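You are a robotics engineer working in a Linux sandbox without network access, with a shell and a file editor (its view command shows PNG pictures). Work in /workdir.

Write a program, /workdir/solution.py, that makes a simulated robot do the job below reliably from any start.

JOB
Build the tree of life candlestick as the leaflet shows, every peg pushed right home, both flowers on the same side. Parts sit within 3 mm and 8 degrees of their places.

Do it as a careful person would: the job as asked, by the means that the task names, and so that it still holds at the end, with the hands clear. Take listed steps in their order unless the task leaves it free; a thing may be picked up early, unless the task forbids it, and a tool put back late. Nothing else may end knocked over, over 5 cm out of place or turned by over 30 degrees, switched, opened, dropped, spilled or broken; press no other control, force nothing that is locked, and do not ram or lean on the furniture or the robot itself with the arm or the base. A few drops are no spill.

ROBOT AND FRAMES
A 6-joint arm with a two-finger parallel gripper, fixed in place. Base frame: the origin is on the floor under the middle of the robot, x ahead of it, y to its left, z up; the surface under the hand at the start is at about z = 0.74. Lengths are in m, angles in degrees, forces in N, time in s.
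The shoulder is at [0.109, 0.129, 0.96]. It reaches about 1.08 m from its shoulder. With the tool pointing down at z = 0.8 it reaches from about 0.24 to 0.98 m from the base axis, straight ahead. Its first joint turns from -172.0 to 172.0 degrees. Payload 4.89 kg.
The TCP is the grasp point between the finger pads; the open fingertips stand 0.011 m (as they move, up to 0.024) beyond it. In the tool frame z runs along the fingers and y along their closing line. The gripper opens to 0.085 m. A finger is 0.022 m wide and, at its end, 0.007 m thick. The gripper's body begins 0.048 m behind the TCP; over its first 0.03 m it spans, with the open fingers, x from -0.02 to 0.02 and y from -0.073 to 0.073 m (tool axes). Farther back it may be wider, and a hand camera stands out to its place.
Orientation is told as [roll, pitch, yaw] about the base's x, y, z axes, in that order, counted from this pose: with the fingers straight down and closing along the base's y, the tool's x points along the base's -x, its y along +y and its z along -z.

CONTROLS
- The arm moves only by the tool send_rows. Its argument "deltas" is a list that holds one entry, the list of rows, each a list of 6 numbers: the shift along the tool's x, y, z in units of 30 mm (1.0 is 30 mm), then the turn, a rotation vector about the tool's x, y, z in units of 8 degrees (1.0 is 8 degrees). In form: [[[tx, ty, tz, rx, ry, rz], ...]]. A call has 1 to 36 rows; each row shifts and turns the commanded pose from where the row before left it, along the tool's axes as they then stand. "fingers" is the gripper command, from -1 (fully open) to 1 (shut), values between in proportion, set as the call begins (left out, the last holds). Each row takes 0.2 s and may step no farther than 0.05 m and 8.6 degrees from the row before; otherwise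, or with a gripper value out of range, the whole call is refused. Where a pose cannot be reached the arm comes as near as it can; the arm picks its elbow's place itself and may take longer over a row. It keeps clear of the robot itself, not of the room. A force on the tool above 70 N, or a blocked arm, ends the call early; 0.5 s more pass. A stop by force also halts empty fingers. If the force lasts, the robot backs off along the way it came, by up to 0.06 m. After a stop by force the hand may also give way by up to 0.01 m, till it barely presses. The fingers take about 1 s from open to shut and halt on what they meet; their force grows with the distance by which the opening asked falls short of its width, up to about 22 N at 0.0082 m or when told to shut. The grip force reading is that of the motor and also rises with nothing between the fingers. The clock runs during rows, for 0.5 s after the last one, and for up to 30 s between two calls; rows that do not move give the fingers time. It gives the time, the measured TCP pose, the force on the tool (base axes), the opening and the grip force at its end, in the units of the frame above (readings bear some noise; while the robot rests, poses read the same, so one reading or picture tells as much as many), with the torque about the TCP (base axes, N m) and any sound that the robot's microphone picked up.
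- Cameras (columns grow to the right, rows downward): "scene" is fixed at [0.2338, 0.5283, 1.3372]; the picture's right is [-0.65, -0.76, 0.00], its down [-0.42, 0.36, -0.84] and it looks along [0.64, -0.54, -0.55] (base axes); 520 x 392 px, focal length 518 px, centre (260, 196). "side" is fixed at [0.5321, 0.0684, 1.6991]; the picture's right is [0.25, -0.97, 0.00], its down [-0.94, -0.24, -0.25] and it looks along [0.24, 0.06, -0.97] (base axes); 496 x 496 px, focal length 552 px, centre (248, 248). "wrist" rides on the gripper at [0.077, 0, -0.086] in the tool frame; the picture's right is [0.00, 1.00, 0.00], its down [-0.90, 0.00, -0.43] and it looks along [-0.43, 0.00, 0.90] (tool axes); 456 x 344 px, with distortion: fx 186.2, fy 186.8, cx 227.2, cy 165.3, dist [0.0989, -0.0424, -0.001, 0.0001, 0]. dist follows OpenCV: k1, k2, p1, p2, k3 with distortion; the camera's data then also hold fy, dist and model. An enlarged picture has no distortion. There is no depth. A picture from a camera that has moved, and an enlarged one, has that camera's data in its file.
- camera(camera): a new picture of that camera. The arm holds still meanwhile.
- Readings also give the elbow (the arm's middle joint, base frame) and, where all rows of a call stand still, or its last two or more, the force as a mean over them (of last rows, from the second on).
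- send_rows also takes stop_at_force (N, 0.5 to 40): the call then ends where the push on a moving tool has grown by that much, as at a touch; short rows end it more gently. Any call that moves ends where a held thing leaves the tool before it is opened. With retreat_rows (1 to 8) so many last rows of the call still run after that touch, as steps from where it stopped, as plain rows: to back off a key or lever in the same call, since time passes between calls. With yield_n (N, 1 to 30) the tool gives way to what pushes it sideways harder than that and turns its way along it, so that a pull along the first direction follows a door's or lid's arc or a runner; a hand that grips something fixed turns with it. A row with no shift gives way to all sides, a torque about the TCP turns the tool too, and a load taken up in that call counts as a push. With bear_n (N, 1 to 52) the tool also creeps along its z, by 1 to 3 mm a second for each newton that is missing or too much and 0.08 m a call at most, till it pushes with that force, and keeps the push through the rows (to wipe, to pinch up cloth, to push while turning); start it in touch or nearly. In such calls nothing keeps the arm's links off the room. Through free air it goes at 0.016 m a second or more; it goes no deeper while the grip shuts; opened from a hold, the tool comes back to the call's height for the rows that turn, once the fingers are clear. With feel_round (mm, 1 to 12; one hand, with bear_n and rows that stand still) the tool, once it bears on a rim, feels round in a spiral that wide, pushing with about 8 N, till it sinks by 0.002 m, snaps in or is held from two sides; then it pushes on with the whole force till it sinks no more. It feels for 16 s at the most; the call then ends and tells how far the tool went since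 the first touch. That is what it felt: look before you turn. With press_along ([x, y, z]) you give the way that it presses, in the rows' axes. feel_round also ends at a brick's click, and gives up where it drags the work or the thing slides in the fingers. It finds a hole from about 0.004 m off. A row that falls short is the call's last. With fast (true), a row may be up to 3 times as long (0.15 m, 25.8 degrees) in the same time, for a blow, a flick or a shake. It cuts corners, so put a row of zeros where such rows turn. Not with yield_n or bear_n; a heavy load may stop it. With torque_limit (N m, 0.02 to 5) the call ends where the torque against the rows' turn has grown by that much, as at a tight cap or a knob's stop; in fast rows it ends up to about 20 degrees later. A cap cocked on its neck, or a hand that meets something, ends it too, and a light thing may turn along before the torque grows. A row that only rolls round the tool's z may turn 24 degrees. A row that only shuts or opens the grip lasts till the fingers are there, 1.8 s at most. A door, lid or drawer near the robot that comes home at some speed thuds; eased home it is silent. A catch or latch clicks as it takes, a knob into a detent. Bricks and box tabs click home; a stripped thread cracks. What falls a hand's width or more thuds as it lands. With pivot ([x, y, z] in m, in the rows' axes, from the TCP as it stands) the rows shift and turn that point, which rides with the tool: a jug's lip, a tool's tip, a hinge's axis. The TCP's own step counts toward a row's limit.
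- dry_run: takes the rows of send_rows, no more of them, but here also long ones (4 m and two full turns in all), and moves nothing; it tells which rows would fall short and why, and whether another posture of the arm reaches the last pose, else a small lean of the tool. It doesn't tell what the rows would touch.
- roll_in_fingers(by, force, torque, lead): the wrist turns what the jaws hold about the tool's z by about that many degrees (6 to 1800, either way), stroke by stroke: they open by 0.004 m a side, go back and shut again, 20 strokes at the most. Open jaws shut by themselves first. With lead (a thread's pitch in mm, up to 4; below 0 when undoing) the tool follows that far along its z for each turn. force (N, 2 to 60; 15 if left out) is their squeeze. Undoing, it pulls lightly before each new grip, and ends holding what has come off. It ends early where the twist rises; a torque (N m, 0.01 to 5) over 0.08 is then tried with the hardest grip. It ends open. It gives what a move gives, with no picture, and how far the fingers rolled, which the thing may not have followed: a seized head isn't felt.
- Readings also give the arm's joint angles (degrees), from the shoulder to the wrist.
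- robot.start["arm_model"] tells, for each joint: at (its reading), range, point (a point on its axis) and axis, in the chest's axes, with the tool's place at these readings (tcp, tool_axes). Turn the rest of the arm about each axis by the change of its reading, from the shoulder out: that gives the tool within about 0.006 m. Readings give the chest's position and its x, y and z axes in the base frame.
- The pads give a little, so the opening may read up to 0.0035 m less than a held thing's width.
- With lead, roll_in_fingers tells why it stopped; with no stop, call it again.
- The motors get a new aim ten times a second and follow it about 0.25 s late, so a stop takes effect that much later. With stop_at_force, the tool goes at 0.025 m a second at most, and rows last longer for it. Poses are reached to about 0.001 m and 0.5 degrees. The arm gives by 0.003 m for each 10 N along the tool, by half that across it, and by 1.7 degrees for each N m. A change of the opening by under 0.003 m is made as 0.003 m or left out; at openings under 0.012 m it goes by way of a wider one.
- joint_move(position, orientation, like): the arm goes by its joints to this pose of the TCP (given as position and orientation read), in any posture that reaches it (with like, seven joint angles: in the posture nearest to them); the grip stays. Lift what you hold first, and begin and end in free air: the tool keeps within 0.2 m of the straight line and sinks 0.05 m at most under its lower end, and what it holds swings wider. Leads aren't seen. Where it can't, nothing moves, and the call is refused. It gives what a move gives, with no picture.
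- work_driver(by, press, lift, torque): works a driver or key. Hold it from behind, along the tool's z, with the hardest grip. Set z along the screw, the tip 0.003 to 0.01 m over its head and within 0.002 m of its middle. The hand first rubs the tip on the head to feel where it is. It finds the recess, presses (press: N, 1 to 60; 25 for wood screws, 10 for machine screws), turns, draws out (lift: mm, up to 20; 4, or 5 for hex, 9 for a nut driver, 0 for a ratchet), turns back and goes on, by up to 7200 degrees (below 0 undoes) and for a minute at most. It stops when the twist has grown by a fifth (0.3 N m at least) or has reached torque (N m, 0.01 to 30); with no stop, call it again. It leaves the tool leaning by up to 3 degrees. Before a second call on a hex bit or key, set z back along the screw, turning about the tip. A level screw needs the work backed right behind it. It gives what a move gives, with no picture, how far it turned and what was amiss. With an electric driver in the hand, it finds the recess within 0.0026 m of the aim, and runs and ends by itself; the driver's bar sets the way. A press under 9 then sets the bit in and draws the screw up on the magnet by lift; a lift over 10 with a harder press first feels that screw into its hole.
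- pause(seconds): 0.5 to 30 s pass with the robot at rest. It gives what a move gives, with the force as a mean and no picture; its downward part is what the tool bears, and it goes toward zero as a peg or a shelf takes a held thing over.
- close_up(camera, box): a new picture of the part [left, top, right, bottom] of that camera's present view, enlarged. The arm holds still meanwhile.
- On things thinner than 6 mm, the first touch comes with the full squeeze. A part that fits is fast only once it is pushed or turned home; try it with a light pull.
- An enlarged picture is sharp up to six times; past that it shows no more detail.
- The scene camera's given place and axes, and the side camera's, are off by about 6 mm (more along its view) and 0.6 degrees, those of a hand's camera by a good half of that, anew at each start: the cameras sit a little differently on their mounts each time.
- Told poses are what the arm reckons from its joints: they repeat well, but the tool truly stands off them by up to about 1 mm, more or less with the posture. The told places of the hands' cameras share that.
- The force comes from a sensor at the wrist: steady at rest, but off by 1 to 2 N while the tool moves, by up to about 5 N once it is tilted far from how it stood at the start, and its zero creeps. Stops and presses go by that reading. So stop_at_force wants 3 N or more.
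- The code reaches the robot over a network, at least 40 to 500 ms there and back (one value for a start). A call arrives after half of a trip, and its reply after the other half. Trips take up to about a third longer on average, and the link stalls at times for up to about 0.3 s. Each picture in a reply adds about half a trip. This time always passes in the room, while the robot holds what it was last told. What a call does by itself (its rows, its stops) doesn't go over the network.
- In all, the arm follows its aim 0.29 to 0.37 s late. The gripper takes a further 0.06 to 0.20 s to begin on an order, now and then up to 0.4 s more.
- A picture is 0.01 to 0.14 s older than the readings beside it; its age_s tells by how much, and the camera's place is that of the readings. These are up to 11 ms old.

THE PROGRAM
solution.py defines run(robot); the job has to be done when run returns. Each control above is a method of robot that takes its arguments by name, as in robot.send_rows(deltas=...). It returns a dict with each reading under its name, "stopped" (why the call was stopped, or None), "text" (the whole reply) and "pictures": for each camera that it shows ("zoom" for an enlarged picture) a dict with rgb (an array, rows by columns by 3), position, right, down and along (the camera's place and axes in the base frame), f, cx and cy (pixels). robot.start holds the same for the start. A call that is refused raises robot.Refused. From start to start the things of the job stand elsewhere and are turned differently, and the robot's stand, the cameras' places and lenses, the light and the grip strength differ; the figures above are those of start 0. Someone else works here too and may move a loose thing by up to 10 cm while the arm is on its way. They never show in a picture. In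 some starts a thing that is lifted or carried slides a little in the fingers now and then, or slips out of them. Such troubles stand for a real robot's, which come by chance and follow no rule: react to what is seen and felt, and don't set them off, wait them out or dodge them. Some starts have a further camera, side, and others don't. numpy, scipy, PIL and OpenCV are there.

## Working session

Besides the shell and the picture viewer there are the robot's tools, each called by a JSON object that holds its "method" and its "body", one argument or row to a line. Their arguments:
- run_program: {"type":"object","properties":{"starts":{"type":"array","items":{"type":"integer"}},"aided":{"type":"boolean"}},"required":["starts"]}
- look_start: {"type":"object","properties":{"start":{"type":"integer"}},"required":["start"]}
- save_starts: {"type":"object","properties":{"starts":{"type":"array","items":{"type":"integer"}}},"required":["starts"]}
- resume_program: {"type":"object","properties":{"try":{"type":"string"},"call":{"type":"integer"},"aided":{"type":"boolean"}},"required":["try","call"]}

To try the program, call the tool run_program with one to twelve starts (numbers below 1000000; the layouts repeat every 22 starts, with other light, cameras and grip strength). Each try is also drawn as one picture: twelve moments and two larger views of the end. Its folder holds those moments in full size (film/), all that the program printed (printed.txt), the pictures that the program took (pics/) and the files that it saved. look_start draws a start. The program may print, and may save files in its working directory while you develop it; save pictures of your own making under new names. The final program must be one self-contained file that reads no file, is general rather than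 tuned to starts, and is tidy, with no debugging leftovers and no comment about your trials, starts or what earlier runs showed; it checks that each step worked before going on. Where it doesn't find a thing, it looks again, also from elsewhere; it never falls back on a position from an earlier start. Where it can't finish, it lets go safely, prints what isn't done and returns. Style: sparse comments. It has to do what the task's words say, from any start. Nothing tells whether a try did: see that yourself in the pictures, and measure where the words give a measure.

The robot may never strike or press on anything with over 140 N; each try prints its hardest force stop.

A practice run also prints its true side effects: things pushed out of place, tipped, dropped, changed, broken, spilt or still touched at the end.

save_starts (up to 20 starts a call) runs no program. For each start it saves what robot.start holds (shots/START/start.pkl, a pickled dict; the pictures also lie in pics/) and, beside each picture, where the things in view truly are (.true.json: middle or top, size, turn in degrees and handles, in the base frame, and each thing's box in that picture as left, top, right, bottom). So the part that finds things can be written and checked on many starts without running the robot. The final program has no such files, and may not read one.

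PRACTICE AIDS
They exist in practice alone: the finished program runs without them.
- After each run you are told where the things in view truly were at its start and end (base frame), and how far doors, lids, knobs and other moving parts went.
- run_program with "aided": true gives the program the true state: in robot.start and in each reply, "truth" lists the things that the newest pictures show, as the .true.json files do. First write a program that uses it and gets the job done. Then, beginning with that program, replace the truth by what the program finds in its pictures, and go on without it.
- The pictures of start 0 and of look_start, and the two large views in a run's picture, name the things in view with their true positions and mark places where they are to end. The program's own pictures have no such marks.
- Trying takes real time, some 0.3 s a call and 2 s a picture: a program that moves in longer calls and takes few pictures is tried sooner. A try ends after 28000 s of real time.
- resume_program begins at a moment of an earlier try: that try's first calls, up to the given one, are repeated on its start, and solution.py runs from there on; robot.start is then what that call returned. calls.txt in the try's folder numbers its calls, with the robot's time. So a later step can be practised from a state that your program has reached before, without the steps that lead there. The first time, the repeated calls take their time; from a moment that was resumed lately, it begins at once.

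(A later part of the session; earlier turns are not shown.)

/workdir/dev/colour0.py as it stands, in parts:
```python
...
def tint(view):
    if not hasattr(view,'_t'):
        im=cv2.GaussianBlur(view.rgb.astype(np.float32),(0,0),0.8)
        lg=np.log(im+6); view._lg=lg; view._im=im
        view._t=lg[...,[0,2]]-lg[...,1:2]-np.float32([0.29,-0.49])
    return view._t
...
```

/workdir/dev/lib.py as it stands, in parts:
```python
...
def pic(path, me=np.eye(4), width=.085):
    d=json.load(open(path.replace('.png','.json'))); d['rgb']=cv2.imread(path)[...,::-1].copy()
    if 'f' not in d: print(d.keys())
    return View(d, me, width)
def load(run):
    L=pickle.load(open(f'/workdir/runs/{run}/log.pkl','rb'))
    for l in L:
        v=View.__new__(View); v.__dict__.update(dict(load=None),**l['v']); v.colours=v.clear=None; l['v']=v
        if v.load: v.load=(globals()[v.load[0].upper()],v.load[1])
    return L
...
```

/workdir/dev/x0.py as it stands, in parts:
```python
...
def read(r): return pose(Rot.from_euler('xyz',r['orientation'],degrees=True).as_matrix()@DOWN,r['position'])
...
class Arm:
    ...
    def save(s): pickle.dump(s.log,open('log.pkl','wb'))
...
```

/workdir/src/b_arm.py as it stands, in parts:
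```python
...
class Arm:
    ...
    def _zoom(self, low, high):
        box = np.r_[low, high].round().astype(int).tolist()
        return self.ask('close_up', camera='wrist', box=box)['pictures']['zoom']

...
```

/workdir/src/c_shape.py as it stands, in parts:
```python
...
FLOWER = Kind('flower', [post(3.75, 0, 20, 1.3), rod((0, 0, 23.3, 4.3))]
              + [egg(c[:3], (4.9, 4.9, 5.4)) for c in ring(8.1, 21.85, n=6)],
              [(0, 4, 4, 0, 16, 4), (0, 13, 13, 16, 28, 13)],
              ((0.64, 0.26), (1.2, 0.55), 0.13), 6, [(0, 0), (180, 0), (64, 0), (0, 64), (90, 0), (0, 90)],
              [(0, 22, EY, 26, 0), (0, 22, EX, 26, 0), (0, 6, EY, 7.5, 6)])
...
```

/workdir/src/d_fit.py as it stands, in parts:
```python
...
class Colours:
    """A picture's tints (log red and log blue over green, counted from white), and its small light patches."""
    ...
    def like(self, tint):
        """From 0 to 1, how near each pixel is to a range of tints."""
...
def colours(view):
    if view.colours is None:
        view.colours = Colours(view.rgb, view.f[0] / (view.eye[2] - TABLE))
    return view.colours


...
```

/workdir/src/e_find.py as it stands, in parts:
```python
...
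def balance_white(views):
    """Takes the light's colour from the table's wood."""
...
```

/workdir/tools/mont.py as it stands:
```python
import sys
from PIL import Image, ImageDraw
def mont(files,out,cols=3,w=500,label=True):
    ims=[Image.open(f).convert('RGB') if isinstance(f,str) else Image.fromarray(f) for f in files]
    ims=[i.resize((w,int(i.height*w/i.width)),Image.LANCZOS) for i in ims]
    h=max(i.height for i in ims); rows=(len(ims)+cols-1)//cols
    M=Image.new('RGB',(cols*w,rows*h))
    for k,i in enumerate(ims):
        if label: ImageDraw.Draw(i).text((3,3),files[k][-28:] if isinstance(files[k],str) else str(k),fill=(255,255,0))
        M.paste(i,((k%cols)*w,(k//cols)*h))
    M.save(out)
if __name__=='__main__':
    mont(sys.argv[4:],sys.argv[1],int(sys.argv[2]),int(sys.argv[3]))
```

```bash
cd /workdir && python3 -c "
from PIL import Image, ImageDraw
import glob
d='runs/034_start118/pics/'
ns=[267,270,272,274,315,317,319,360,362,364,405,407,409]
import os
ims=[]
for n in ns:
    f=glob.glob(d+'%03d_zoom.png'%n)
    if not f: print('missing',n); continue
    im=Image.open(f[0]).convert('RGB'); print(n,im.size)
    im=im.resize((340,int(340*im.size[1]/im.size[0])))
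    ImageDraw.Draw(im).text((4,4),str(n),fill='yellow'); ims.append(im)
W=Image.new('RGB',(340*4,340*4))
for i,im in enumerate(ims): W.paste(im,((i%4)*340,(i//4)*340))
W.save('view/f118.png')
"; cat dev/see.py | head -60; cat dev/lib.py | head -60
```

```text
missing 267
270 (456, 347)
272 (456, 347)
missing 274
315 (456, 347)
317 (456, 347)
319 (456, 347)
missing 360
missing 362
364 (456, 347)
missing 405
missing 407
missing 409
exec(open('/workdir/dev/lib.py').read())
L=load(sys.argv[1])
if len(sys.argv)==2:
    last=None; out=[]
    for i,l in enumerate(L):
        k=l['tag'][:4]+':'+l.get('kind','')[:3]
        if k!=last: out.append(f'{i} {k}')
        last=k
    print(', '.join(out)); sys.exit()
ims=[]; idx=[]
for a in sys.argv[2].split(','):
    idx+=list(range(int(a.split('-')[0]),int(a.split('-')[-1])+1))
for i in idx:
    l=L[i]; v=l['v']; items=[]
    if l.get('T') is not None: items.append((globals()[l['kind'].upper()],l['T']))
    if v.load and l['tag']=='parent': items.append((v.load[0],v.tool@v.load[1]))
    for n,T in l.get('tree',{}).items(): items.append((globals()[n.split()[-1].upper()],T))
    g=v.rgb; v.rgb=(255*(g/255.)**.7).astype(np.uint8)
    im=draw(v,items); cv2.putText(im,f"{i} {l['tag']}",(5,40),0,1.3,(255,255,0),2); ims.append(im)
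cols=int(sys.argv[3]) if len(sys.argv)>3 else 4
mont(ims,'view/a.png',cols,1500//cols,label=False)
import sys, json, glob, os, time; sys.path.insert(0,'/workdir/tools')
from mont import mont
_src=''.join(open(f).read() for f in sorted(glob.glob('/workdir/src/[a-y]_*.py')))
exec(_src+open('/workdir/dev/dbg.py').read())
def pic(path, me=np.eye(4), width=.085):
    d=json.load(open(path.replace('.png','.json'))); d['rgb']=cv2.imread(path)[...,::-1].copy()
    if 'f' not in d: print(d.keys())
    return View(d, me, width)
def load(run):
    L=pickle.load(open(f'/workdir/runs/{run}/log.pkl','rb'))
    for l in L:
        v=View.__new__(View); v.__dict__.update(dict(load=None),**l['v']); v.colours=v.clear=None; l['v']=v
        if v.load: v.load=(globals()[v.load[0].upper()],v.load[1])
    return L
FIX={0:((1.009,.319,-52),(.954,-.009,-40),(.678,.227,-41)),2:((.981,.195,-38),(.877,-.134,-45),(.6,.091,-44)),5:((.974,.31,-44),(.75,-.065,-38),(.593,.125,-29)),
7:((.824,.32,-46),(.771,-.099,-45),(.563,.169,-56)),11:((.876,.325,-44),(.806,-.064,-45),None),12:((.912,.358,-46),(.786,-.052,-55),(.531,.146,-35)),
14:((.958,.282,-49),(.877,-.064,-45),(.598,.169,-60)),15:((.906,.254,-35),(.841,-.099,-45),(.548,.102,-39)),17:((1.034,.232,-39),(.901,-.102,-48),(.712,.217,-62)),19:(None,(.983,-.028,-45),(.74,.259,-30))}
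NAME={'candlestick foot':FOOT,'clay trunk':TRUNK,'clay bough':BOUGH,'clay wreath':WREATH,'clay bird':BIRD,'candle socket':SOCKET,'candle':CANDLE,'clay flower':FLOWER}
def true_parts(s):
    th={}
    for f in glob.glob(f'/workdir/shots/{s%22}/pics/*.true.json')+glob.glob(f'/workdir/shots/{s%22}/*.true.json'):
        d=json.load(open(f)); d=d if isinstance(d,list) else d.get('things',d)
        for t in d:
            if t['name'] in NAME: th[(t['name'],tuple(t['centre']))]=t
    return [(NAME[t['name']],upright(*(np.array(t['centre'])-[0,0,t['size'][2]/2]),t['yaw']),t) for t in th.values()]
def ortho(v,T,xr,yr,z=0,s=2):
    u=np.arange(xr[0]*s,xr[1]*s)/s; w=np.arange(yr[1]*s,yr[0]*s,-1)/s
    G=np.zeros((len(w),len(u),3))+z; G[...,0]=u[None]; G[...,1]=w[:,None]
    px=v.project(apply(T,G*MM)).astype(np.float32); return cv2.remap(v.rgb,px[...,0],px[...,1],cv2.INTER_CUBIC)
def recal(L,run):
    balance_white([l['v'] for l in L if l['tag']=='pan'][:4]); V=[l['v'] for l in L if l['tag']=='dots'][:6]
    for v in V: v.camera=v.told
    foot=[T for k,T,t in true_parts(int(run.split('start')[1])) if k is FOOT][0]; first=None; S=[]
    for v in V:
        seen=foot_in(v,foot,[])
        if seen is not None:
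            if first is None: first=foot=seen
            seen=seen@upright(0,0,0,30*round((yaw_of(first)-yaw_of(seen))/30)); S.append((v,*match_dots(v,seen,.003)))
    e,F,m=mount_from_dots(S,upright(*foot[:2,3],TABLE,yaw_of(foot)))
    for l in L: l['v'].camera=l['v'].told@e
    return F
def table_at(L,i):
    """a Job as it was at log entry i (loose things from the last overview)"""
    import io,contextlib
    balance_white([l['v'] for l in L if l['tag']=='pan'][:4]); V=[l['v'] for l in L[:i+1] if l['tag']=='pan'][-4:]
    e=inv(L[i]['v'].told)@L[i]['v'].camera
    for v in V: v.camera=v.told@e
    t=Job.__new__(Job); t.overview=V; t.leaflet=find_leaflet(V); t.clutter=find_clutter(V,t.leaflet); t.drilled=find_drilled_block(V); t.pegged=None; t.loose=[]
    t.tree={n:Part(globals()[n.split()[-1].upper()],T) for n,T in [l for l in L[:i+1] if l['tag']=='tree'][-1]['tree'].items()}
    return t
```

View /workdir/view/f118.png

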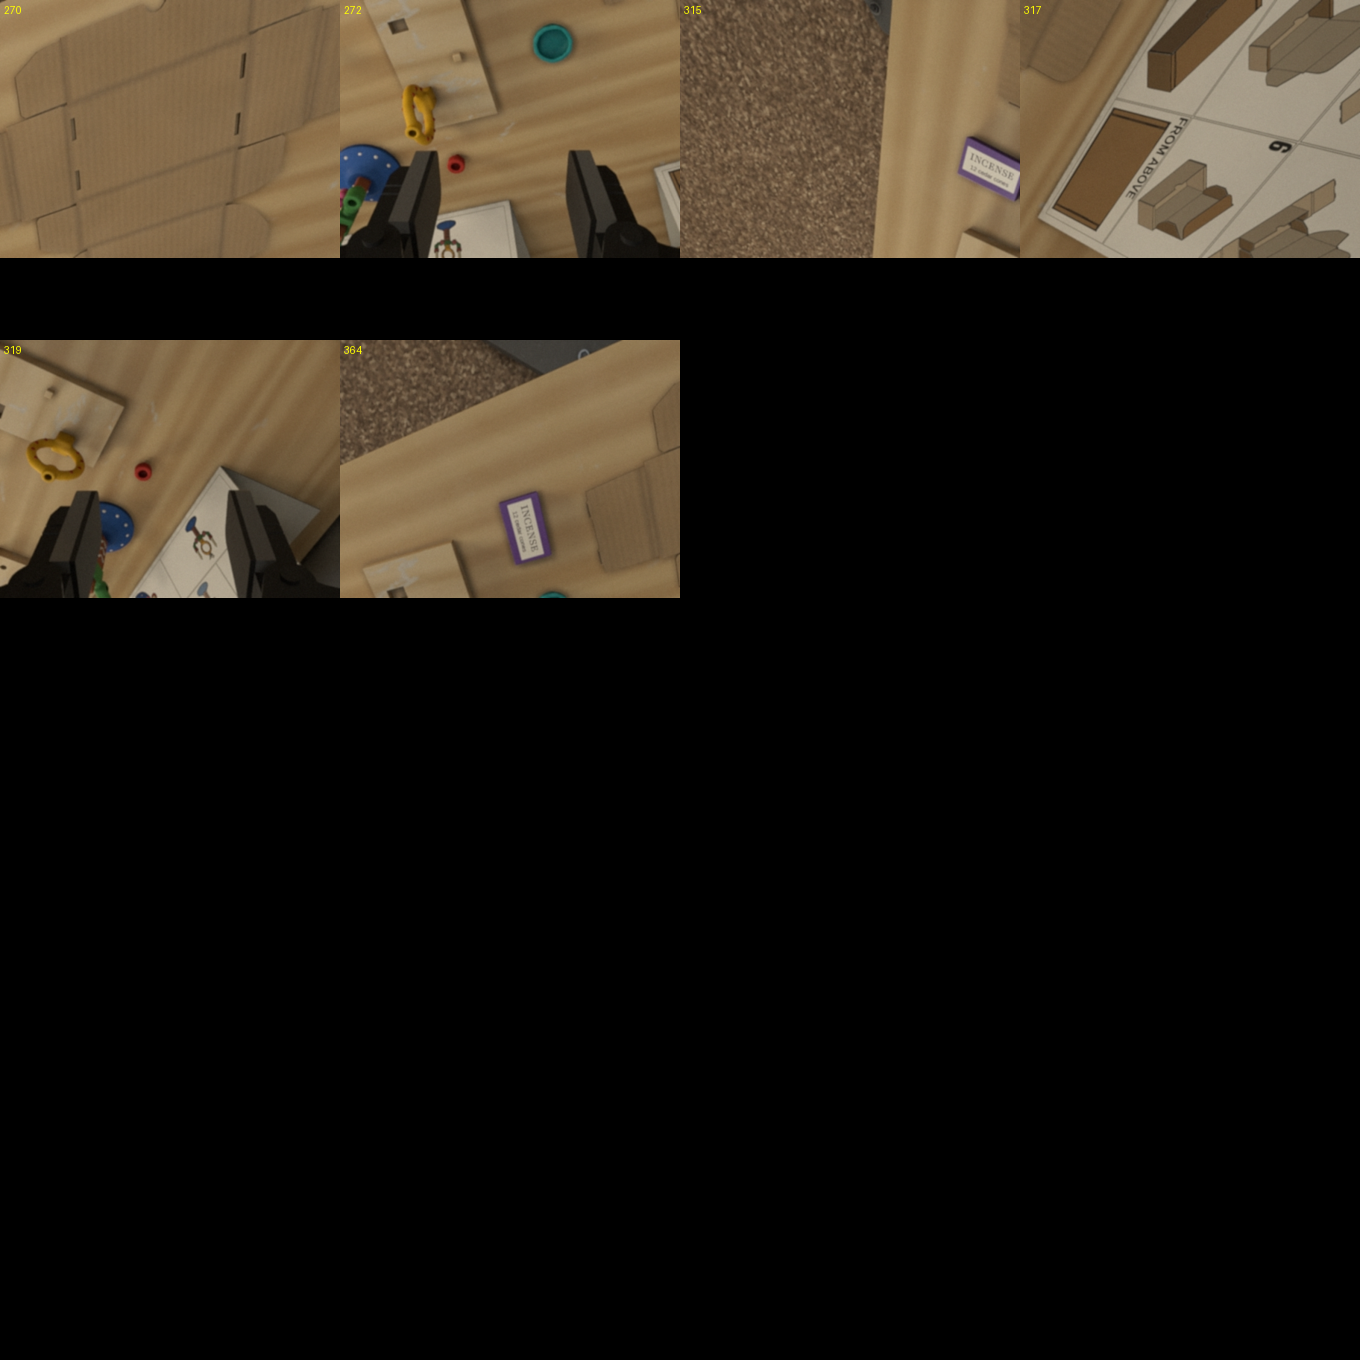

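```bash
cd /workdir && cat runs/034_start118/pics/270_zoom.json | head -c 700; echo; python3 -c "
import json,glob,numpy as np
for f in sorted(glob.glob('runs/034_start118/pics/*_zoom.json')):
    d=json.load(open(f)); p=np.array(d['position']); a=np.array(d['along'])
    n=int(f.split('/')[-1][:3])
    if 200<n<420 and p[2]<0.93: print(n,p.round(3),a.round(2),round(d['f']))
"
```

```text
{"position": [0.425, 0.0625, 1.2208], "right": [-0.4242, 0.9056, 0.0024], "down": [0.7886, 0.3681, 0.4927], "along": [0.4453, 0.2109, -0.8702], "f": 515.0, "cx": -170.1, "cy": 451.7, "age_s": 0.046}
254 [ 0.844 -0.323  0.894] [-0.12  0.64 -0.76] 1004
257 [ 0.729 -0.316  0.862] [ 0.64  0.55 -0.54] 1122
260 [ 0.802 -0.068  0.851] [ 0.14 -0.9  -0.42] 1122
262 [ 0.808 -0.093  0.821] [ 0.13 -0.9  -0.42] 1122
264 [ 0.811 -0.112  0.797] [ 0.13 -0.9  -0.42] 1054
302 [ 0.845 -0.322  0.896] [-0.11  0.64 -0.76] 1122
304 [ 0.73  -0.314  0.863] [ 0.64  0.54 -0.54] 1122
308 [ 0.803 -0.069  0.852] [ 0.14 -0.9  -0.41] 1122
310 [ 0.809 -0.093  0.821] [ 0.13 -0.9  -0.42] 1122
312 [ 0.812 -0.112  0.796] [ 0.13 -0.9  -0.41] 1054
350 [ 0.845 -0.322  0.895] [-0.11  0.64 -0.76] 1122
352 [ 0.729 -0.315  0.863] [ 0.64  0.54 -0.54] 1122
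355 [ 0.803 -0.068  0.852] [ 0.13 -0.9  -0.42] 1122
357 [ 0.808 -0.093  0.821] [ 0.13 -0.9  -0.42] 1121
359 [ 0.812 -0.112  0.798] [ 0.12 -0.9  -0.42] 1053
397 [ 0.845 -0.32   0.897] [-0.11  0.64 -0.76] 1122
399 [ 0.729 -0.314  0.864] [ 0.65  0.54 -0.53] 1122
402 [ 0.803 -0.067  0.853] [ 0.13 -0.9  -0.42] 1122
404 [ 0.809 -0.093  0.821] [ 0.13 -0.9  -0.42] 1122
406 [ 0.811 -0.111  0.797] [ 0.13 -0.9  -0.41] 1054
```

```bash
cd /workdir && python3 -c "
from PIL import Image, ImageDraw
d='runs/034_start118/pics/'
ns=[254,257,260,262,264,302,304,308,310,312,397,399,402,404,406]
W=Image.new('RGB',(300*5,300*3))
for i,n in enumerate(ns):
    im=Image.open(d+'%03d_zoom.png'%n).convert('RGB')
    im.thumbnail((300,300))
    ImageDraw.Draw(im).text((4,4),str(n),fill='yellow'); W.paste(im,((i%5)*300,(i//5)*300))
W.save('view/f118.png')
"; cat src/d_fit.py | sed -n 1,230p
```

```text
# ---------------------------------------------------------------- colours

WOOD = np.float32([0.13, -0.23])


class Colours:
    """A picture's tints (log red and log blue over green, counted from white), and its small light patches."""
    white = np.zeros(2, np.float32)

    def __init__(self, rgb, scale):
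        self.smooth = cv2.GaussianBlur(rgb.astype(np.float32), (0, 0), 0.8)
        blue = np.log(self.smooth[..., 2] + 6)
        around = cv2.morphologyEx(blue, cv2.MORPH_OPEN, np.ones((int(0.035 * scale) | 1,) * 2))
        self.light = np.clip((blue - around - 0.06) / 0.15, 0, 1)
        self.tint = tints(self.smooth) - self.white
        off = self.tint[::3, ::3].reshape(-1, 2) - WOOD
        off = off[np.linalg.norm(off, axis=1) < 0.05]
        if len(off) > 500:
            across = unit(WOOD[::-1] * np.float32([1, -1]))
            self.tint -= np.median(off @ across) * across
        self.known = {}

    def like(self, tint):
        """From 0 to 1, how near each pixel is to a range of tints."""
        if tint not in self.known:
            start, way = np.float32(tint[0]), np.float32(tint[1]) - np.float32(tint[0])
            off = self.tint - start
            off -= np.clip(off @ way / (way @ way), 0, 1)[..., None] * way
            self.known[tint] = np.clip(2 - np.hypot(off[..., 0], off[..., 1]) / tint[2], 0, 1)
        return self.known[tint]


def tints(rgb):
    logs = np.log(rgb + 6)
    return logs[..., [0, 2]] - logs[..., 1:2]


def colours(view):
    if view.colours is None:
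        view.colours = Colours(view.rgb, view.f[0] / (view.eye[2] - TABLE))
    return view.colours


# ---------------------------------------------------------------- fitting shapes to pictures

CIRCLE = ring(1.004, 0, n=24)[:, :2]
SWELL = 0.25 * MM  # by about this much, light and blur may make all of an outline seem wider or narrower


def hulls(pieces, T, view):
    """Each piece's outline in a view, as pixels and as points in the part's frame."""
    eye = apply(inv(T), view.eye)
    out = []
    for piece in pieces:
        points = piece[:, :3]
        if piece[0, 3] > 0:
            ray = unit(points - eye)
            u = unit(ray @ [[0, -0.8, 0.5], [0.8, 0, -0.33], [-0.5, 0.33, 0]])
            axes = np.stack([u, np.cross(ray, u)], 1) * piece[:, 3, None, None]
            points = (points[:, None] + CIRCLE @ axes).reshape(-1, 3)
        pixels = view.project(apply(T, points))
        corners = cv2.convexHull(pixels.astype(np.float32), returnPoints=False)[:, 0]
        out.append((pixels[corners], points[corners]))
    return out


def paint(outlines, size):
    mask = np.zeros(size[::-1], np.uint8)
    for pixels, _ in outlines:
        cv2.fillConvexPoly(mask, (np.clip(pixels, -4e3, 4e3) * 16).round().astype(np.int32), 1, shift=4)
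    return mask


def sample(image, pixels):
    flat = np.asarray(pixels, np.float32).reshape(-1, 2)
    rows = np.vstack([flat, np.zeros((1024 - len(flat) % 1024, 2), np.float32)]).reshape(-1, 1024, 2)
    out = cv2.remap(image, rows, None, cv2.INTER_LINEAR, borderMode=cv2.BORDER_REPLICATE)
    return out.reshape(-1, *image.shape[2:])[:len(flat)].reshape(pixels.shape[:-1] + image.shape[2:])


def hand_boxes(view):
    """The hand as boxes, for what it hides from its camera."""
    tip, half = fingertip(view.width), view.width / 2
    blocks = np.array([[(-0.012, half - 0.0005, tip - 0.04), (0.012, half + 0.013, tip + 0.001)],
                       [(-0.016, half, tip - 0.06), (0.016, half + 0.034, tip - 0.035)],
                       [(-0.021, half * 0.6, -0.09), (0.021, 0.075, tip - 0.048)],
                       [(-0.02, -0.001, -0.12), (0.022, 0.04, -0.048)]])
    return [Box(view.tool @ pose(at=(low + high) / 2 * [1, s, 1]), (high - low) / 2)
            for low, high in blocks for s in (1, -1)]


def hidden(points, view, boxes):
    return np.any([box.hides(points, view.eye) for box in hand_boxes(view) + boxes], axis=0)


def silhouette(pieces, T, view, boxes, count=200):
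    """Evenly spaced points of a part's visible outer outline, and their outward normals in the picture."""
    outlines = hulls(pieces, T, view)
    mask = paint(outlines, view.size)
    spacing = max(1.5, np.sqrt(cv2.countNonZero(mask)) * 6 / count)
    points, normals = [], []
    for pixels, corners in outlines:
        sides = np.roll(pixels, -1, 0) - pixels
        run = np.r_[0, np.cumsum(np.linalg.norm(sides, axis=1))]
        at = np.arange(spacing / 2, run[-1], max(spacing, run[-1] / 600))
        k = np.searchsorted(run, at) - 1
        share = ((at - run[k]) / (run[k + 1] - run[k]))[:, None]
        points.append(corners[k] * (1 - share) + np.roll(corners, -1, 0)[k] * share)
        normals.append(unit(sides[k, ::-1] * [1, -1]))
    points, normals = apply(T, np.vstack(points)), np.vstack(normals)
    pixels = view.project(points)
    good = view.inside(pixels, 4)
    good &= (sample(mask, pixels + 1.7 * normals) == 0) & (sample(mask, pixels + 3.5 * normals) == 0)
    points, normals = points[good], normals[good]
    good = ~hidden(points, view, boxes)
    return points[good], normals[good]


def edges(view, kind, pixels, normals, reach):
    """For each outline point, how far along its normal the part's edge lies, and how plain that edge is."""
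    step = max(0.7, reach / 12)
    half = int(np.ceil(reach / step)) + 3
    t = np.arange(-half, half + 1) * step
    at = pixels[:, None] + t[:, None] * normals[:, None]
    like, rgb = sample(colours(view).like(kind.tint), at), sample(colours(view).smooth, at)

    def window(values, first):
        return (values[:, first:first + 2 * half - 5] + values[:, first + 1:first + 2 * half - 4]) / 2

    jump = window(np.log(rgb + 6), 1) - window(np.log(rgb + 6), 4)
    contrast = np.linalg.norm(jump - 0.6 * jump.mean(2, keepdims=True), axis=2)
    if kind.pale:
        plain = (0.4 + 0.6 * window(like, 0)) * (1.3 - 0.5 * window(like, 5)) * np.tanh(contrast / 0.09)
    else:
        plain = window(like, 0) * (1 - window(like, 5) + 0.6 * np.tanh(contrast / 0.25))
    best, rows = np.argmax(plain - 0.2 * (t[3:-3] / reach) ** 2, 1), np.arange(len(pixels))
    across = rgb[rows[:, None], best[:, None] + np.arange(7)]
    span = across[:, 0] - across[:, -1]
    share = np.einsum('nkc,nc->nk', across - across[:, -1:], span) / ((span ** 2).sum(1)[:, None] + 1e-6)
    return t[best + 3] + (np.clip(share, 0, 1).sum(1) - 3.5) * step, plain[rows, best]


def spread(shift, tilt, frame=np.eye(3)):
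    """Stiffness of a belief, from its spreads along (mm) and about (degrees) a frame's axes."""
    out = np.zeros((6, 6))
    out[:3, :3] = frame @ np.diag(1 / (np.ones(3) * shift * MM) ** 2) @ frame.T
    out[3:, 3:] = frame @ np.diag(1 / np.radians(np.ones(3) * tilt) ** 2) @ frame.T
    return out


def fit(kind, start, views, stiffness, boxes=(), reaches=(3, 2, 1.3, 1, 0.8), belief=None):
    """Moves a part onto its outlines, past the boxes; gives its pose and the share of outline that is met."""
    T, belief = start.copy(), start if belief is None else belief
    met, blocking = 0.0, []
    stiffness = block_diag(stiffness, SWELL ** -2)
    for view in views:
        way = view.eye + np.linspace(0, 1, 30)[:, None] * (apply(T, kind.middle) - view.eye)
        blocking.append([box for box in boxes if box.distance(way).min() < kind.radius + 0.015]
                        + ([] if view.load is None or view.load[0] is kind and view.holds(start)
                           else view.load[0].boxes(view.tool @ view.load[1])))
    for reach in reaches:
        centre = apply(T, kind.middle)
        slopes, misses, weights, hits = [], [], [], []
        for view, near in zip(views, blocking):
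            points, normals = silhouette(kind.pieces, T, view, near)
            if len(points) < 8:
                continue
            pixels = view.project(points)
            slope = ((view.project(points + 1e-4 * np.eye(3)[:, None]) - pixels) * normals).sum(2).T / 1e-4
            scale = np.median(np.linalg.norm(slope, axis=1))
            offsets, plain = edges(view, kind, pixels, normals, max(reach * MM * scale, 1.5))
            noise = np.hypot(0.22 * MM, 0.35 / scale)
            slopes.append(np.c_[slope, np.cross(points - centre, slope), np.full(len(slope), scale)] / scale / noise)
            misses.append(offsets / scale / noise)
            weights.append(np.clip((plain - 0.2) / 0.4, 0, 1) * min(1, 30 / len(points)))
            hits.append((plain > 0.3) & (np.abs(offsets) < 0.6 * MM * scale + 0.5))
        if not slopes:
            return T, 0.0
        slopes, misses, weights = np.vstack(slopes), np.concatenate(misses), np.concatenate(weights)
        met = np.concatenate(hits).mean()
        drift = np.r_[centre - apply(belief, kind.middle), rotvec(T[:3, :3] @ belief[:3, :3].T), 0]
        move = np.zeros(7)
        for soft in (2.5, 1.5, 1.2):
            w = weights / (1 + ((misses - slopes @ move) / (soft * reach)) ** 2) ** 2
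            move = np.linalg.solve(slopes.T @ (slopes * w[:, None]) + stiffness,
                                   slopes.T @ (w * misses) - stiffness @ drift)
        T = pose(turn(move[3:6]), centre + move[:3]) @ pose(at=-centre) @ T
    return T, met


def edge_field(view):
    """At each pixel, the doubled direction of the edge there; its length is near 1 on a plain edge's ridge."""
    logs = np.log(cv2.GaussianBlur(view.rgb.astype(np.float32), (0, 0), 1.1) + 15)
    gx, gy = cv2.Sobel(logs, -1, 1, 0), cv2.Sobel(logs, -1, 0, 1)
    field = np.dstack([(gx * gx - gy * gy).sum(2), (2 * gx * gy).sum(2)])
    return field / (cv2.dilate(np.linalg.norm(field, axis=2), np.ones((5, 5))) + 0.03)[..., None]


def slide_between(kind, held, before, now, boxes):
    """How a held part has moved between the pads from one view to the next, by the edges on it; None if it has not."""
    T, field = before.tool @ held, edge_field(before)
    on_part = cv2.dilate(paint(hulls(kind.pieces, T, before), before.size), np.ones((3, 3)))
    pixels = np.argwhere((np.linalg.norm(field, axis=2) > 0.6) & (on_part > 0))[:, ::-1]
    inner = apply(T, kind.inner)
    nearest = np.linalg.norm(pixels[:, None] - before.project(inner), axis=2).argmin(1)
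    points = before.eye + before.rays(pixels) * np.linalg.norm(inner - before.eye, axis=1)[nearest, None]
    local = apply(inv(before.tool), points)
    edge = sample(field, pixels)
    good = (np.abs(local[:, 1]) < now.width / 2 - MM) & (edge[:, 0] < 0.3)
    good &= now.inside(now.project(apply(now.tool, local)), 3)
    good &= ~hidden(points, before, boxes) & ~hidden(apply(now.tool, local), now, boxes)
    some = np.random.default_rng(0).permutation(np.flatnonzero(good))[:200]
    if len(some) < 20:
        return None
    local, edge, field = local[some], edge[some], edge_field(now)
    pads = EZ * (fingertip(now.width) - 0.01)
    sight = unit(pads - MOUNT[:3, 3])

    def motion(across, along, degrees):
        return pose(turn(EY, degrees), pads + MM * (across * np.cross(EY, sight) + along * sight)) @ pose(at=-pads)

    def agreement(move, steps):
        at = now.project(apply(now.tool @ motion(*move), local))
        slopes = np.float32([now.project(apply(now.tool @ motion(*(move + e)), local)) - at for e in np.eye(3)])
        seen = np.concatenate([np.einsum('mnc,nc->m', sample(field, at + np.tensordot(chunk, slopes, 1)), edge)
                               for chunk in np.array_split(steps.astype(np.float32), len(steps) // 2000 + 1)])
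        return seen / len(edge) - 0.003 * (((move + steps) / [2.5, 2.5, 4]) ** 2).sum(1)
```

View /workdir/view/f118.png

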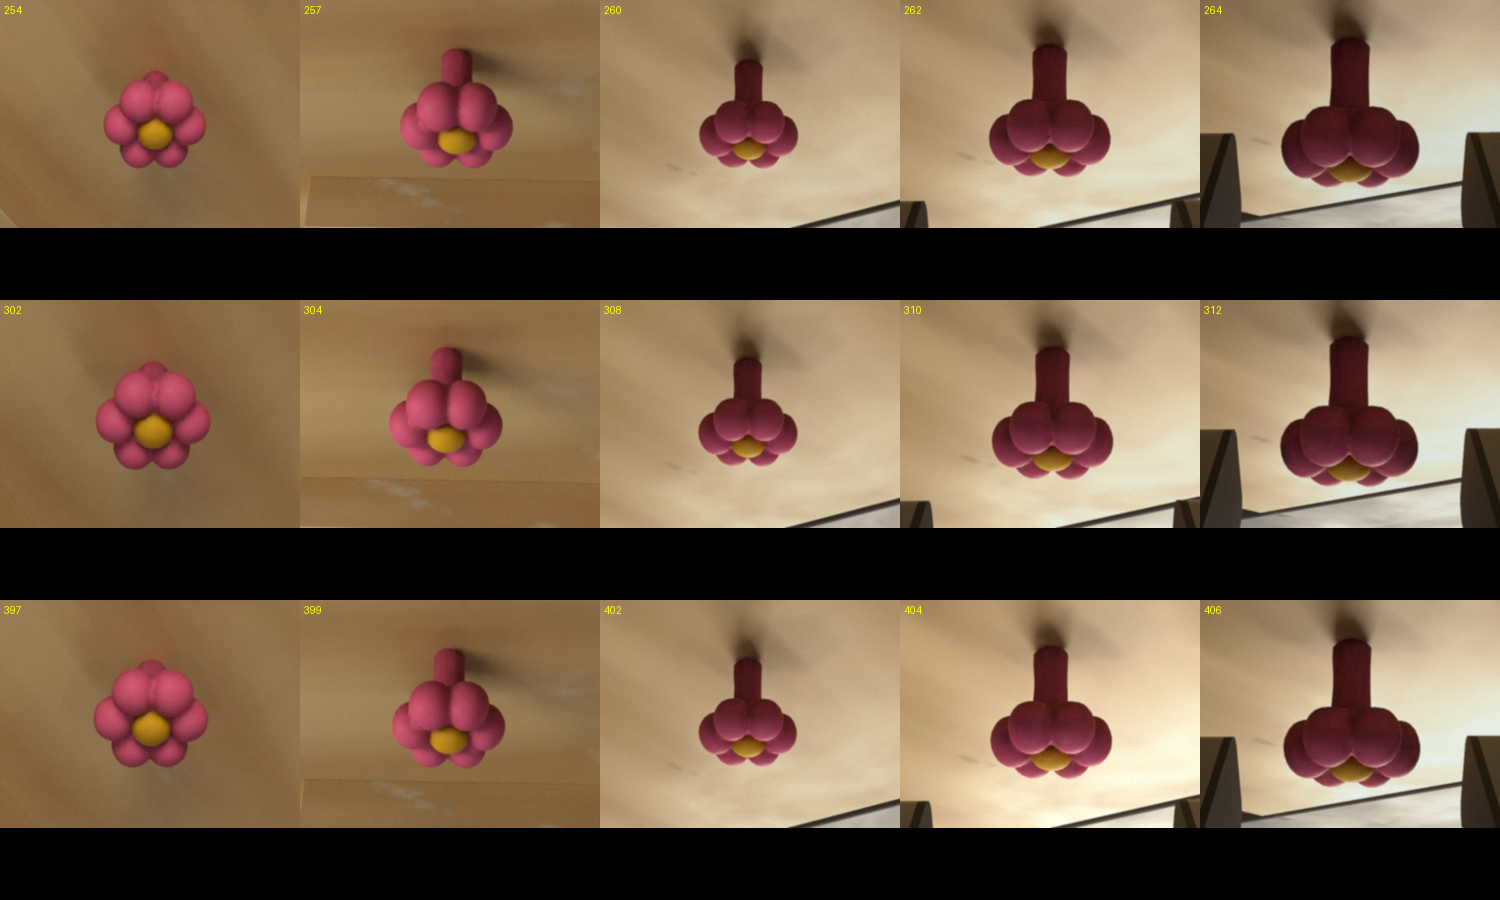

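```bash
cd /workdir && grep -n "tint\|pale" src/c_shape.py; grep -n "def balance_white" -A22 src/*.py | head -50; sed -n 230,335p src/d_fit.py; grep -n "class View" -A50 src/*.py | head -80
```

```text
48:    tint: the two ends of its colours and their scatter
54:    def __init__(self, name, pieces, bulk, tint, fold, rests, grips=()):
55:        self.name, self.tint, self.fold, self.grips = name, tint, fold, grips
62:        self.pale = tint[2] < 0.05
src/e_find.py:45:def balance_white(views):
src/e_find.py-46-    """Takes the light's colour from the table's wood."""
src/e_find.py-47-    points = lattice(np.arange(0.55, 0.85, 0.004), np.arange(-0.12, 0.22, 0.004), [TABLE])
src/e_find.py-48-    rgb, seen = read_off(views, points, lambda view: cv2.blur(view.rgb, (3, 3)).astype(np.float32))
src/e_find.py-49-    found = tints(rgb[seen])
src/e_find.py-50-    wood = np.median(found, 0)
src/e_find.py-51-    for radius in (0.12, 0.08, 0.05, 0.05):
src/e_find.py-52-        wood = np.median(found[np.linalg.norm(found - wood, axis=1) < radius], 0)
src/e_find.py-53-    Colours.white = wood - WOOD
src/e_find.py-54-
src/e_find.py-55-
src/e_find.py-56-def find_leaflet(views):
src/e_find.py-57-    """The frame at the middle of the leaflet's lower edge, y pointing behind it; None if there is no such edge."""
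src/e_find.py-58-    step = 0.004
src/e_find.py-59-    grid = level_grid(step, TABLE)
src/e_find.py-60-    paper, wood = (likeness(views, grid, tint)[0].astype(np.float32) for tint in (PAPER, BARE))
src/e_find.py-61-    middle, best = np.array([*grid.mean((0, 1))[:2], TABLE]), (0.45, None)
src/e_find.py-62-    local = lattice(*[np.arange(-0.6, 0.6, step)] * 2, [0])[:, :, 0]
src/e_find.py-63-    for yaw in np.arange(-180, 0, 1.5):
src/e_find.py-64-        points = apply(upright(*middle, yaw), local)
src/e_find.py-65-        cells = (points[..., 1::-1] - AREA[0, ::-1]) / step
src/e_find.py-66-        white, bare = sample(paper, cells), sample(wood, cells)
src/e_find.py-67-        edge = np.roll(cv2.blur(white, (3, 105)), -2, 1) * np.roll(cv2.blur(bare, (3, 105)), 2, 1)

    move = np.zeros(3)
    still = agreement(move, move[None])[0]
    for reach, counts in (((7, 6, 12), (57, 13, 25)), ((0.4, 1.5, 1.5), (9, 13, 13))):
        steps = lattice(*[np.linspace(-r, r, n) for r, n in zip(reach, counts)]).reshape(-1, 3)
        scores = agreement(move, steps)
        move = move + steps[scores.argmax()]
    print(f'[{len(some)} {still:.2f} {scores.max():.2f}]', move.round(1), end=' ')  #DEV
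    return motion(*move) if scores.max() > 1.1 * still + 0.05 else None


def fit_in_hand(kind, held, before, now, boxes):
    """A held part's pose in the tool frame: as it is to be remembered, and as it seems in this view."""
    boxes = [box.grown(1.5 * MM) for box in boxes]
    tight = spread((0.2, 0.6, 0.2), (1, 0.4, 1), now.tool[:3, :3])
    T, met = fit(kind, now.tool @ held, [now], tight, boxes, (1.5, 1, 0.8))
    slide = slide_between(kind, held, before, now, boxes)
    print(f'met {met:.2f}', end=' ')  #DEV
    if slide is None and met > 0.7:
        return held, inv(now.tool) @ T
    first, last = (-view.tool[2, :3] * [1, 0, 1] for view in (before, now))
    down, pads = unit(first + last), EZ * (fingertip(now.width) - 0.01)
    loose = spread((0.9 + 1.5 * np.linalg.norm(first - last), 0.6, 2.5), (1, 5, 1),
                   now.tool[:3, :3] @ np.c_[np.cross(EY, down), EY, down])
    starts = [now.tool @ pose(turn(EY, degrees), pads + by * down) @ pose(at=-pads) @ held
              for by in (0.003, 0, 0.006) for degrees in (0, -7, 7)]
    found, better = max((fit(kind, start, [now], loose, boxes, (2.5, 2, 1.3, 1, 0.8, 0.6), starts[0])
                         for start in ([] if slide is None else [now.tool @ slide @ held]) + starts), key=SECOND)
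    print(f'loose {better:.2f}', end=' ')  #DEV
    if better > met + (0.18 if slide is None else -0.04):
        print('SLID', end=' ')  #DEV
        return (inv(now.tool) @ found,) * 2
    return held, inv(now.tool) @ T


# ---------------------------------------------------------------- the foot's dots

DOTS = ring(44.4, 13.35, n=12)[:, :3] * MM


def white_dots(view):
    """The pixels of the light dots that lie within blue."""
    shade = colours(view)
    blue = cv2.morphologyEx((shade.like(FOOT.tint) > 0.5).astype(np.uint8), cv2.MORPH_CLOSE, np.ones((3, 3)))
    count, labels, stats, _ = cv2.connectedComponentsWithStats(1 - blue)
    found = []
    for k in range(1, count):
        if 8 < stats[k, 4] < 1500:
            spot = cv2.dilate((labels == k).astype(np.uint8), np.ones((5, 5))) > 0
            red = shade.smooth[..., 0][spot]
            low, high = np.percentile(red, [10, 80])
            if high > 2 * low + 10:
                weight = np.clip((red - low) / (high - low), 0, 1)
                found.append(np.argwhere(spot)[:, ::-1].T @ weight / weight.sum())
    return np.array(found).reshape(-1, 2)


def match_dots(view, foot, within):
    """Pixels of the dots that are seen near their places, with the numbers of those dots."""
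    pixels = white_dots(view)
    if not len(pixels):
        return pixels, np.zeros(0, int)
    places = apply(foot, DOTS)
    apart = np.linalg.norm(view.on_level(pixels, places[0, 2])[:, None] - places, axis=2)
    numbers = apart.argmin(1)
    facing = unit(apply(foot, DOTS * [1, 1, 0])[numbers] - foot[:3, 3]) * 0.48 + 0.88 * EZ
    good = (apart.min(1) < within) & ((unit(view.eye - places[numbers]) * facing).sum(1) > 0.35)
    return pixels[good], numbers[good]


def dot_phase(around):
    """By how many degrees a ring of twelve dots is turned."""
    return np.degrees(np.angle(np.exp(12j * np.arctan2(around[:, 1], around[:, 0])).sum())) / 12


def foot_in(view, near, boxes):
    """The pose of the bare foot: its outline gives the place, dots and hole the yaw."""
    T, met = fit(FOOT, near, [view], spread((30, 30, 4), 0.02), boxes, (15, 10, 6, 3, 1.5, 1))
    around = view.on_level(white_dots(view), T[2, 3] + DOTS[0, 2]) - T[:3, 3]
    around = around[np.abs(np.hypot(around[:, 0], around[:, 1]) - DOTS[0, 0]) < 2.5 * MM]
    if met < 0.6 or len(around) < 6:
        return None
    grid = np.array(list(itertools.product(np.linspace(-12, 12, 25), np.linspace(-12, 12, 25), [30]))) * MM
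    hole = (np.abs(grid[:, 0]) < 0.0104) & (np.abs(grid[:, 1]) < 0.0074)
    options = [upright(*T[:3, 3], dot_phase(around) + 30 * k) for k in range(6)]
    blue = colours(view).smooth[..., 2]
    return min(options, key=lambda F: np.corrcoef(sample(blue, view.project(apply(F, grid))), hole)[0, 1])


def mount_from_dots(sights, foot):
    """The camera's true seat on the hand and the foot's pose, from (view, pixels, numbers)."""
    def unpack(x):
        return pose(turn(x[3:6] * 0.01), x[:3] * MM), upright(*(foot[:3, 3] + x[6:9] * MM), yaw_of(foot) + x[9])

    def misses(x):
        error, F = unpack(x)
        out = []
        for view, pixels, numbers in sights:
            view.camera = view.told @ error
            out.append((view.project(apply(F, DOTS[numbers])) - pixels).ravel() / view.f[0] * 0.25 / MM)
        return np.r_[np.concatenate(out) / 0.4, x[:3] / 5, x[3:6], x[8]]

    result = least_squares(misses, np.zeros(10), loss='soft_l1')
    return (*unpack(result.x), np.sqrt(np.mean(misses(result.x)[:-7] ** 2)) * 0.4)
src/b_arm.py:5:class View:
src/b_arm.py-6-    """A wrist picture with the camera's and the tool's pose, the opening and what was held."""
src/b_arm.py-7-
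src/b_arm.py-8-    def __init__(self, data, mount_error=np.eye(4), width=0.085, load=None):
src/b_arm.py-9-        self.rgb = np.ascontiguousarray(data['rgb'][..., :3])
src/b_arm.py-10-        u, _, v = np.linalg.svd(np.c_[data['right'], data['down'], data['along']])
src/b_arm.py-11-        self.told = pose(u @ v, data['position'])
src/b_arm.py-12-        self.tool, self.camera = self.told @ inv(MOUNT), self.told @ mount_error
src/b_arm.py-13-        self.width, self.load = width, load
src/b_arm.py-14-        self.colours = self.clear = None
src/b_arm.py-15-        self.f = np.array([data['f'], data.get('fy', data['f'])])
src/b_arm.py-16-        self.centre = np.array([data['cx'], data['cy']]) - 0.5
src/b_arm.py-17-        self.dist = np.array(data.get('dist', np.zeros(5)), float)
src/b_arm.py-18-        self.size = np.array(self.rgb.shape[1::-1])
src/b_arm.py-19-
src/b_arm.py-20-    @property
src/b_arm.py-21-    def eye(self):
src/b_arm.py-22-        return self.camera[:3, 3]
src/b_arm.py-23-
src/b_arm.py-24-    def holds(self, T):
src/b_arm.py-25-        return self.load is not None and gap(self.tool @ self.load[1], T)[0] < 0.02
src/b_arm.py-26-
src/b_arm.py-27-    def project(self, points):
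src/b_arm.py-28-        local = (np.asarray(points) - self.eye) @ self.camera[:3, :3]
src/b_arm.py-29-        xy = local[..., :2] / np.maximum(local[..., 2:], 1e-3)
src/b_arm.py-30-        if self.dist.any():
src/b_arm.py-31-            k1, k2, p1, p2 = self.dist[:4]
src/b_arm.py-32-            x, y = xy[..., :1], xy[..., 1:]
src/b_arm.py-33-            r2 = np.minimum(x * x + y * y, 2.6)
src/b_arm.py-34-            xy = xy * (1 + k1 * r2 + k2 * r2 * r2) + 2 * xy * (p1 * y + p2 * x) + r2 * [p2, p1]
src/b_arm.py-35-        return xy * self.f + self.centre
src/b_arm.py-36-
src/b_arm.py-37-    def rays(self, pixels):
src/b_arm.py-38-        pixels = np.asarray(pixels, float).reshape(-1, 2)
src/b_arm.py-39-        xy = (pixels - self.centre) / self.f
src/b_arm.py-40-        if self.dist.any():
src/b_arm.py-41-            xy = cv2.undistortPoints(xy[:, None], np.eye(3), self.dist)[:, 0]
src/b_arm.py-42-        return unit(np.c_[xy, np.ones(len(xy))] @ self.camera[:3, :3].T)
src/b_arm.py-43-
src/b_arm.py-44-    def on_level(self, pixels, z):
src/b_arm.py-45-        rays = self.rays(pixels)
src/b_arm.py-46-        return self.eye + rays * ((z - self.eye[2]) / np.minimum(rays[:, 2], -1e-3))[:, None]
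src/b_arm.py-47-
src/b_arm.py-48-    def inside(self, pixels, border=0):
src/b_arm.py-49-        return np.all((pixels >= border) & (pixels <= self.size - 1 - border), axis=-1)
src/b_arm.py-50-
src/b_arm.py-51-
src/b_arm.py-52-# ---------------------------------------------------------------- the robot
src/b_arm.py-53-
src/b_arm.py-54-class Arm:
src/b_arm.py-55-    """Moves the tool, keeps track of its commanded pose, and takes pictures."""
```

```bash
cd /workdir && sed -n 40,132p src/c_shape.py; cat > dev/t118.py <<'EOF'
exec(open('/workdir/dev/lib.py').read())
d='/workdir/runs/034_start118/pics/'
V=[pic(d+'%03d_zoom.png'%n) for n in range(2,8)]
balance_white(V); print('white',Colours.white, FLOWER.tint)
ims=[]
for n in (254,257,260,262,264,312,406):
    v=pic(d+'%03d_zoom.png'%n); c=colours(v)
    g=c.smooth[...,1]; pink=(c.tint[...,0]>0.5)
    t=c.tint[pink]; print(n,len(t),'tint pct',np.percentile(t,[10,50,90],axis=0).round(2).tolist(),'like',c.like(FLOWER.tint)[pink].mean().round(2),'rgb',np.median(c.smooth[pink],0))
    ims.append(np.hstack([v.rgb,np.repeat((255*c.like(FLOWER.tint)).astype(np.uint8)[...,None],3,2)]))
mont(ims,'view/a.png',2,750,label=False)
EOF
python3 dev/t118.py
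```

```text
            rod((s * 54.6, 0, 15.6, 7), (s * 66.7, 0, 22.9, 6.7)),
            lathe([(6.1, 19.3), (10.8, 25.8), (10.95, 42.3), (10.6, 43.15), (9.8, 43.5)], s * 65.85)]


class Kind:
    """What is known of a sort of part.

    bulk: boxes round it, as (x, half length, half width, low, high, rounding)
    tint: the two ends of its colours and their scatter
    fold: how often it looks the same in a turn about z, 0 if it is round
    rests: how it can lie, as turns about x and y
    grips: (x, z, closing line, width, cost)
    """

    def __init__(self, name, pieces, bulk, tint, fold, rests, grips=()):
        self.name, self.tint, self.fold, self.grips = name, tint, fold, grips
        self.pieces = [p * MM for p in pieces]
        self.bulk = np.array(bulk, float) * MM
        self.rests = [turn(EX, a) @ turn(EY, b) for a, b in rests]
        self.middle = EZ * self.bulk[:, 4].max() / 2
        self.corners = np.vstack([brick(a, b, low, high)[:, :3] + x * EX for x, a, b, low, high, _ in self.bulk])
        self.radius = np.linalg.norm(self.corners - self.middle, axis=1).max()
        self.pale = tint[2] < 0.05
        self.turns = np.array([upright(0, 0, 0, yaw) for yaw in np.arange(0, 360, 360 / (fold or 24))])
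        dice, inner = np.random.default_rng(0), []
        for piece in self.pieces:
            centre = piece[:, :3].mean(0)
            size = (np.ptp(piece[:, :3], axis=0) + 2 * piece[0, 3]).prod() ** 0.5
            a, b = piece[dice.integers(len(piece), size=(2, int(size * 3e4) + 1))]
            points = a[:, :3] + dice.beta(0.4, 0.4, (len(a), 1)) * (b - a)[:, :3]
            points += a[:, 3:] * unit(dice.normal(size=points.shape))
            inner.append(points + 1.2 * MM * unit(centre - points))
        self.inner = dice.permutation(np.vstack(inner))[:120]

    def boxes(self, T):
        return [Box(T @ pose(at=(x, 0, (low + high) / 2)), (a, b, (high - low) / 2), rounding)
                for x, a, b, low, high, rounding in self.bulk]

    def balls(self, T):
        out = []
        for x, a, b, low, high, _ in self.bulk:
            r = min(a, b, (high - low) / 2)
            spans = [np.linspace(u + r, v - r, int((v - u - 2 * r) / r + 1.9))
                     for u, v in ((x - a, x + a), (-b, b), (low, high))]
            out += [(*apply(T, c), r) for c in itertools.product(*spans)]
        return np.array(out)

    def lowest(self, T):
        points = np.vstack(self.pieces)
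        return (apply(T, points[:, :3])[:, 2] - points[:, 3]).min()

    def lying(self, rot, x, y, level):
        """The pose in which it rests on a level with its middle over x, y."""
        at = [x, y, 0] - rot @ self.middle
        return pose(rot, (at[0], at[1], level - self.lowest(pose(rot))))


HOOP = ring(32.1, 0, n=24)[:, [0, 2, 1, 3]] + [0, 0, 52.65, 6.05]
FOOT = Kind('foot', [lathe([(53, 0), (54, 1), (54, 6.8), (52.5, 8.3), (29, 21)]), lathe([(29, 21), (20.6, 30)])],
            [(0, 54, 54, 0, 14, 54), (0, 42, 42, 0, 21, 42), (0, 29, 29, 0, 30, 29)],
            ((-0.4, 0.48), (-1.0, 1.0), 0.19), 0, [(0, 0)])
TRUNK = Kind('trunk', [brick(10, 6.8, 0, 20, 1.4), brick(14.9, 9.95, 16.8, 76.5, 4), brick(5.85, 5.85, 70, 122.7, 1.6)],
             [(0, 10, 7, 0, 16, 0), (0, 15, 10, 16, 76, 0), (0, 6, 6, 76, 123, 0)],
             ((0.47, -0.28), (0.7, -0.65), 0.1), 2, [(0, 0), (90, 0), (0, 90)],
             [(0, 67, EY, 20, 0), (0, 67, EX, 30, 0.5), (0, 100, EY, 12, 4), (0, 100, EX, 12, 4)])
BOUGH = Kind('bough', [brick(15.8, 10.9, 0, 25.6, 3)] + bough_half(1) + bough_half(-1),
             [(0, 16, 11, 0, 25, 0), (0, 62, 8.5, 2, 25, 0), (66, 11, 11, 14, 44, 11), (-66, 11, 11, 14, 44, 11)],
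             ((-0.42, -0.42), (-0.9, -1.0), 0.2), 2, [(0, 0), (90, 0), (145, 0), (180, 0)],
             [(0, 14, EY, 22, 0), (36, 14, EY, 16, 6), (66, 36, EY, 22, 12), (66, 36, EX, 22, 12)])
WREATH = Kind('wreath', [brick(11.9, 10.9, 0, 25, 2.5), post(8.7, 79.2, 94.15, 1.45)]
              + [HOOP[[k - 1, k]] for k in range(24)],
              [(0, 12, 11, 0, 25, 0), (0, 38, 6, 35, 70, 0), (0, 30, 6, 20, 85, 0), (0, 8.5, 8.5, 79, 95, 8.5)],
              ((0.24, -0.85), (0.4, -2.4), 0.17), 2, [(0, 0), (90, 0)],
              [(0, 52.65, EX, 76, 0), (0, 87, EX, 17, 5), (0, 12, EY, 22, 6), (0, 10, EX, 24, 6)])
FLOWER = Kind('flower', [post(3.75, 0, 20, 1.3), rod((0, 0, 23.3, 4.3))]
              + [egg(c[:3], (4.9, 4.9, 5.4)) for c in ring(8.1, 21.85, n=6)],
              [(0, 4, 4, 0, 16, 4), (0, 13, 13, 16, 28, 13)],
              ((0.64, 0.26), (1.2, 0.55), 0.13), 6, [(0, 0), (180, 0), (64, 0), (0, 64), (90, 0), (0, 90)],
              [(0, 22, EY, 26, 0), (0, 22, EX, 26, 0), (0, 6, EY, 7.5, 6)])
SOCKET = Kind('socket', [post(5.05, 0, 12, 0.9),
                         lathe([(8.7, 9.2), (12.4, 13.6), (12.8, 14.5), (12.8, 24.4), (12.1, 26), (10.4, 26.8)])],
              [(0, 5, 5, 0, 10, 5), (0, 13, 13, 10, 27, 13)],
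              ((0.9, -0.1), (2.2, -0.12), 0.17), 0, [(0, 0), (180, 0), (0, 90), (0, 55)],
              [(0, 19.5, EY, 26, 0), (0, 13.4, EZ, 27, 6)])
CANDLE = Kind('candle', [lathe([(6, 0), (6.45, 0.5), (6.45, 55), (1.9, 60.9)])], [(0, 6.5, 6.5, 0, 62, 6.5)],
              ((0.01, -0.1), (0.11, -0.27), 0.017), 0, [(0, 0), (0, 90)],
              [(0, 36, EY, 13, 0), (0, 47, EY, 13, 1), (0, 32, EZ, 64, 9)])
BIRD = Kind('bird', [post(4.1, 0, 10, 0.6), post(6.95, 8.4, 14.4, 1.2), egg((-0.1, 0, 19.25), (13.1, 7.25, 9.55)),
                     rod((-9.9, 0, 30.3, 5.9)), rod((-7.9, 0, 21.25, 5.45), (-9.9, 0, 28.3, 4.45)),
                     rod((6.5, 0, 19.4, 4.25), (18.4, 0, 29.75, 2.6))],
            [(0, 4, 4, 0, 8, 4), (0, 14, 8, 8, 28, 4), (2, 19, 6, 22, 36, 0)],
            ((-0.02, 0.04), (0.03, -0.05), 0.045), 1, [(0, 0), (85, 0), (-85, 0), (0, -63)],
            [(0, 20, EY, 16, 0), (2.5, 28, EX, 39, 5)])
white [ 0.0579 -0.1092] ((0.64, 0.26), (1.2, 0.55), 0.13)
254 14057 tint pct [[0.75, 0.23], [0.82, 0.35], [0.86, 0.37]] like 0.95 rgb [156.741   62.9763  79.0058]
257 17368 tint pct [[0.75, 0.15], [0.82, 0.33], [0.91, 0.39]] like 0.9 rgb [138.8437  54.6982  68.9293]
260 12542 tint pct [[0.68, 0.04], [0.85, 0.26], [0.95, 0.38]] like 0.65 rgb [95.5892 35.56   42.2774]
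262 18498 tint pct [[0.69, 0.04], [0.86, 0.23], [0.95, 0.37]] like 0.59 rgb [84.6209 30.2463 34.2243]
264 23238 tint pct [[0.68, 0.0], [0.87, 0.17], [0.97, 0.35]] like 0.5 rgb [68.7578 23.1159 24.4985]
312 23151 tint pct [[0.68, 0.01], [0.86, 0.17], [0.96, 0.35]] like 0.51 rgb [72.3727 24.7185 26.0015]
406 22803 tint pct [[0.68, 0.01], [0.86, 0.18], [0.95, 0.35]] like 0.52 rgb [75.3331 26.2326 27.846 ]
```

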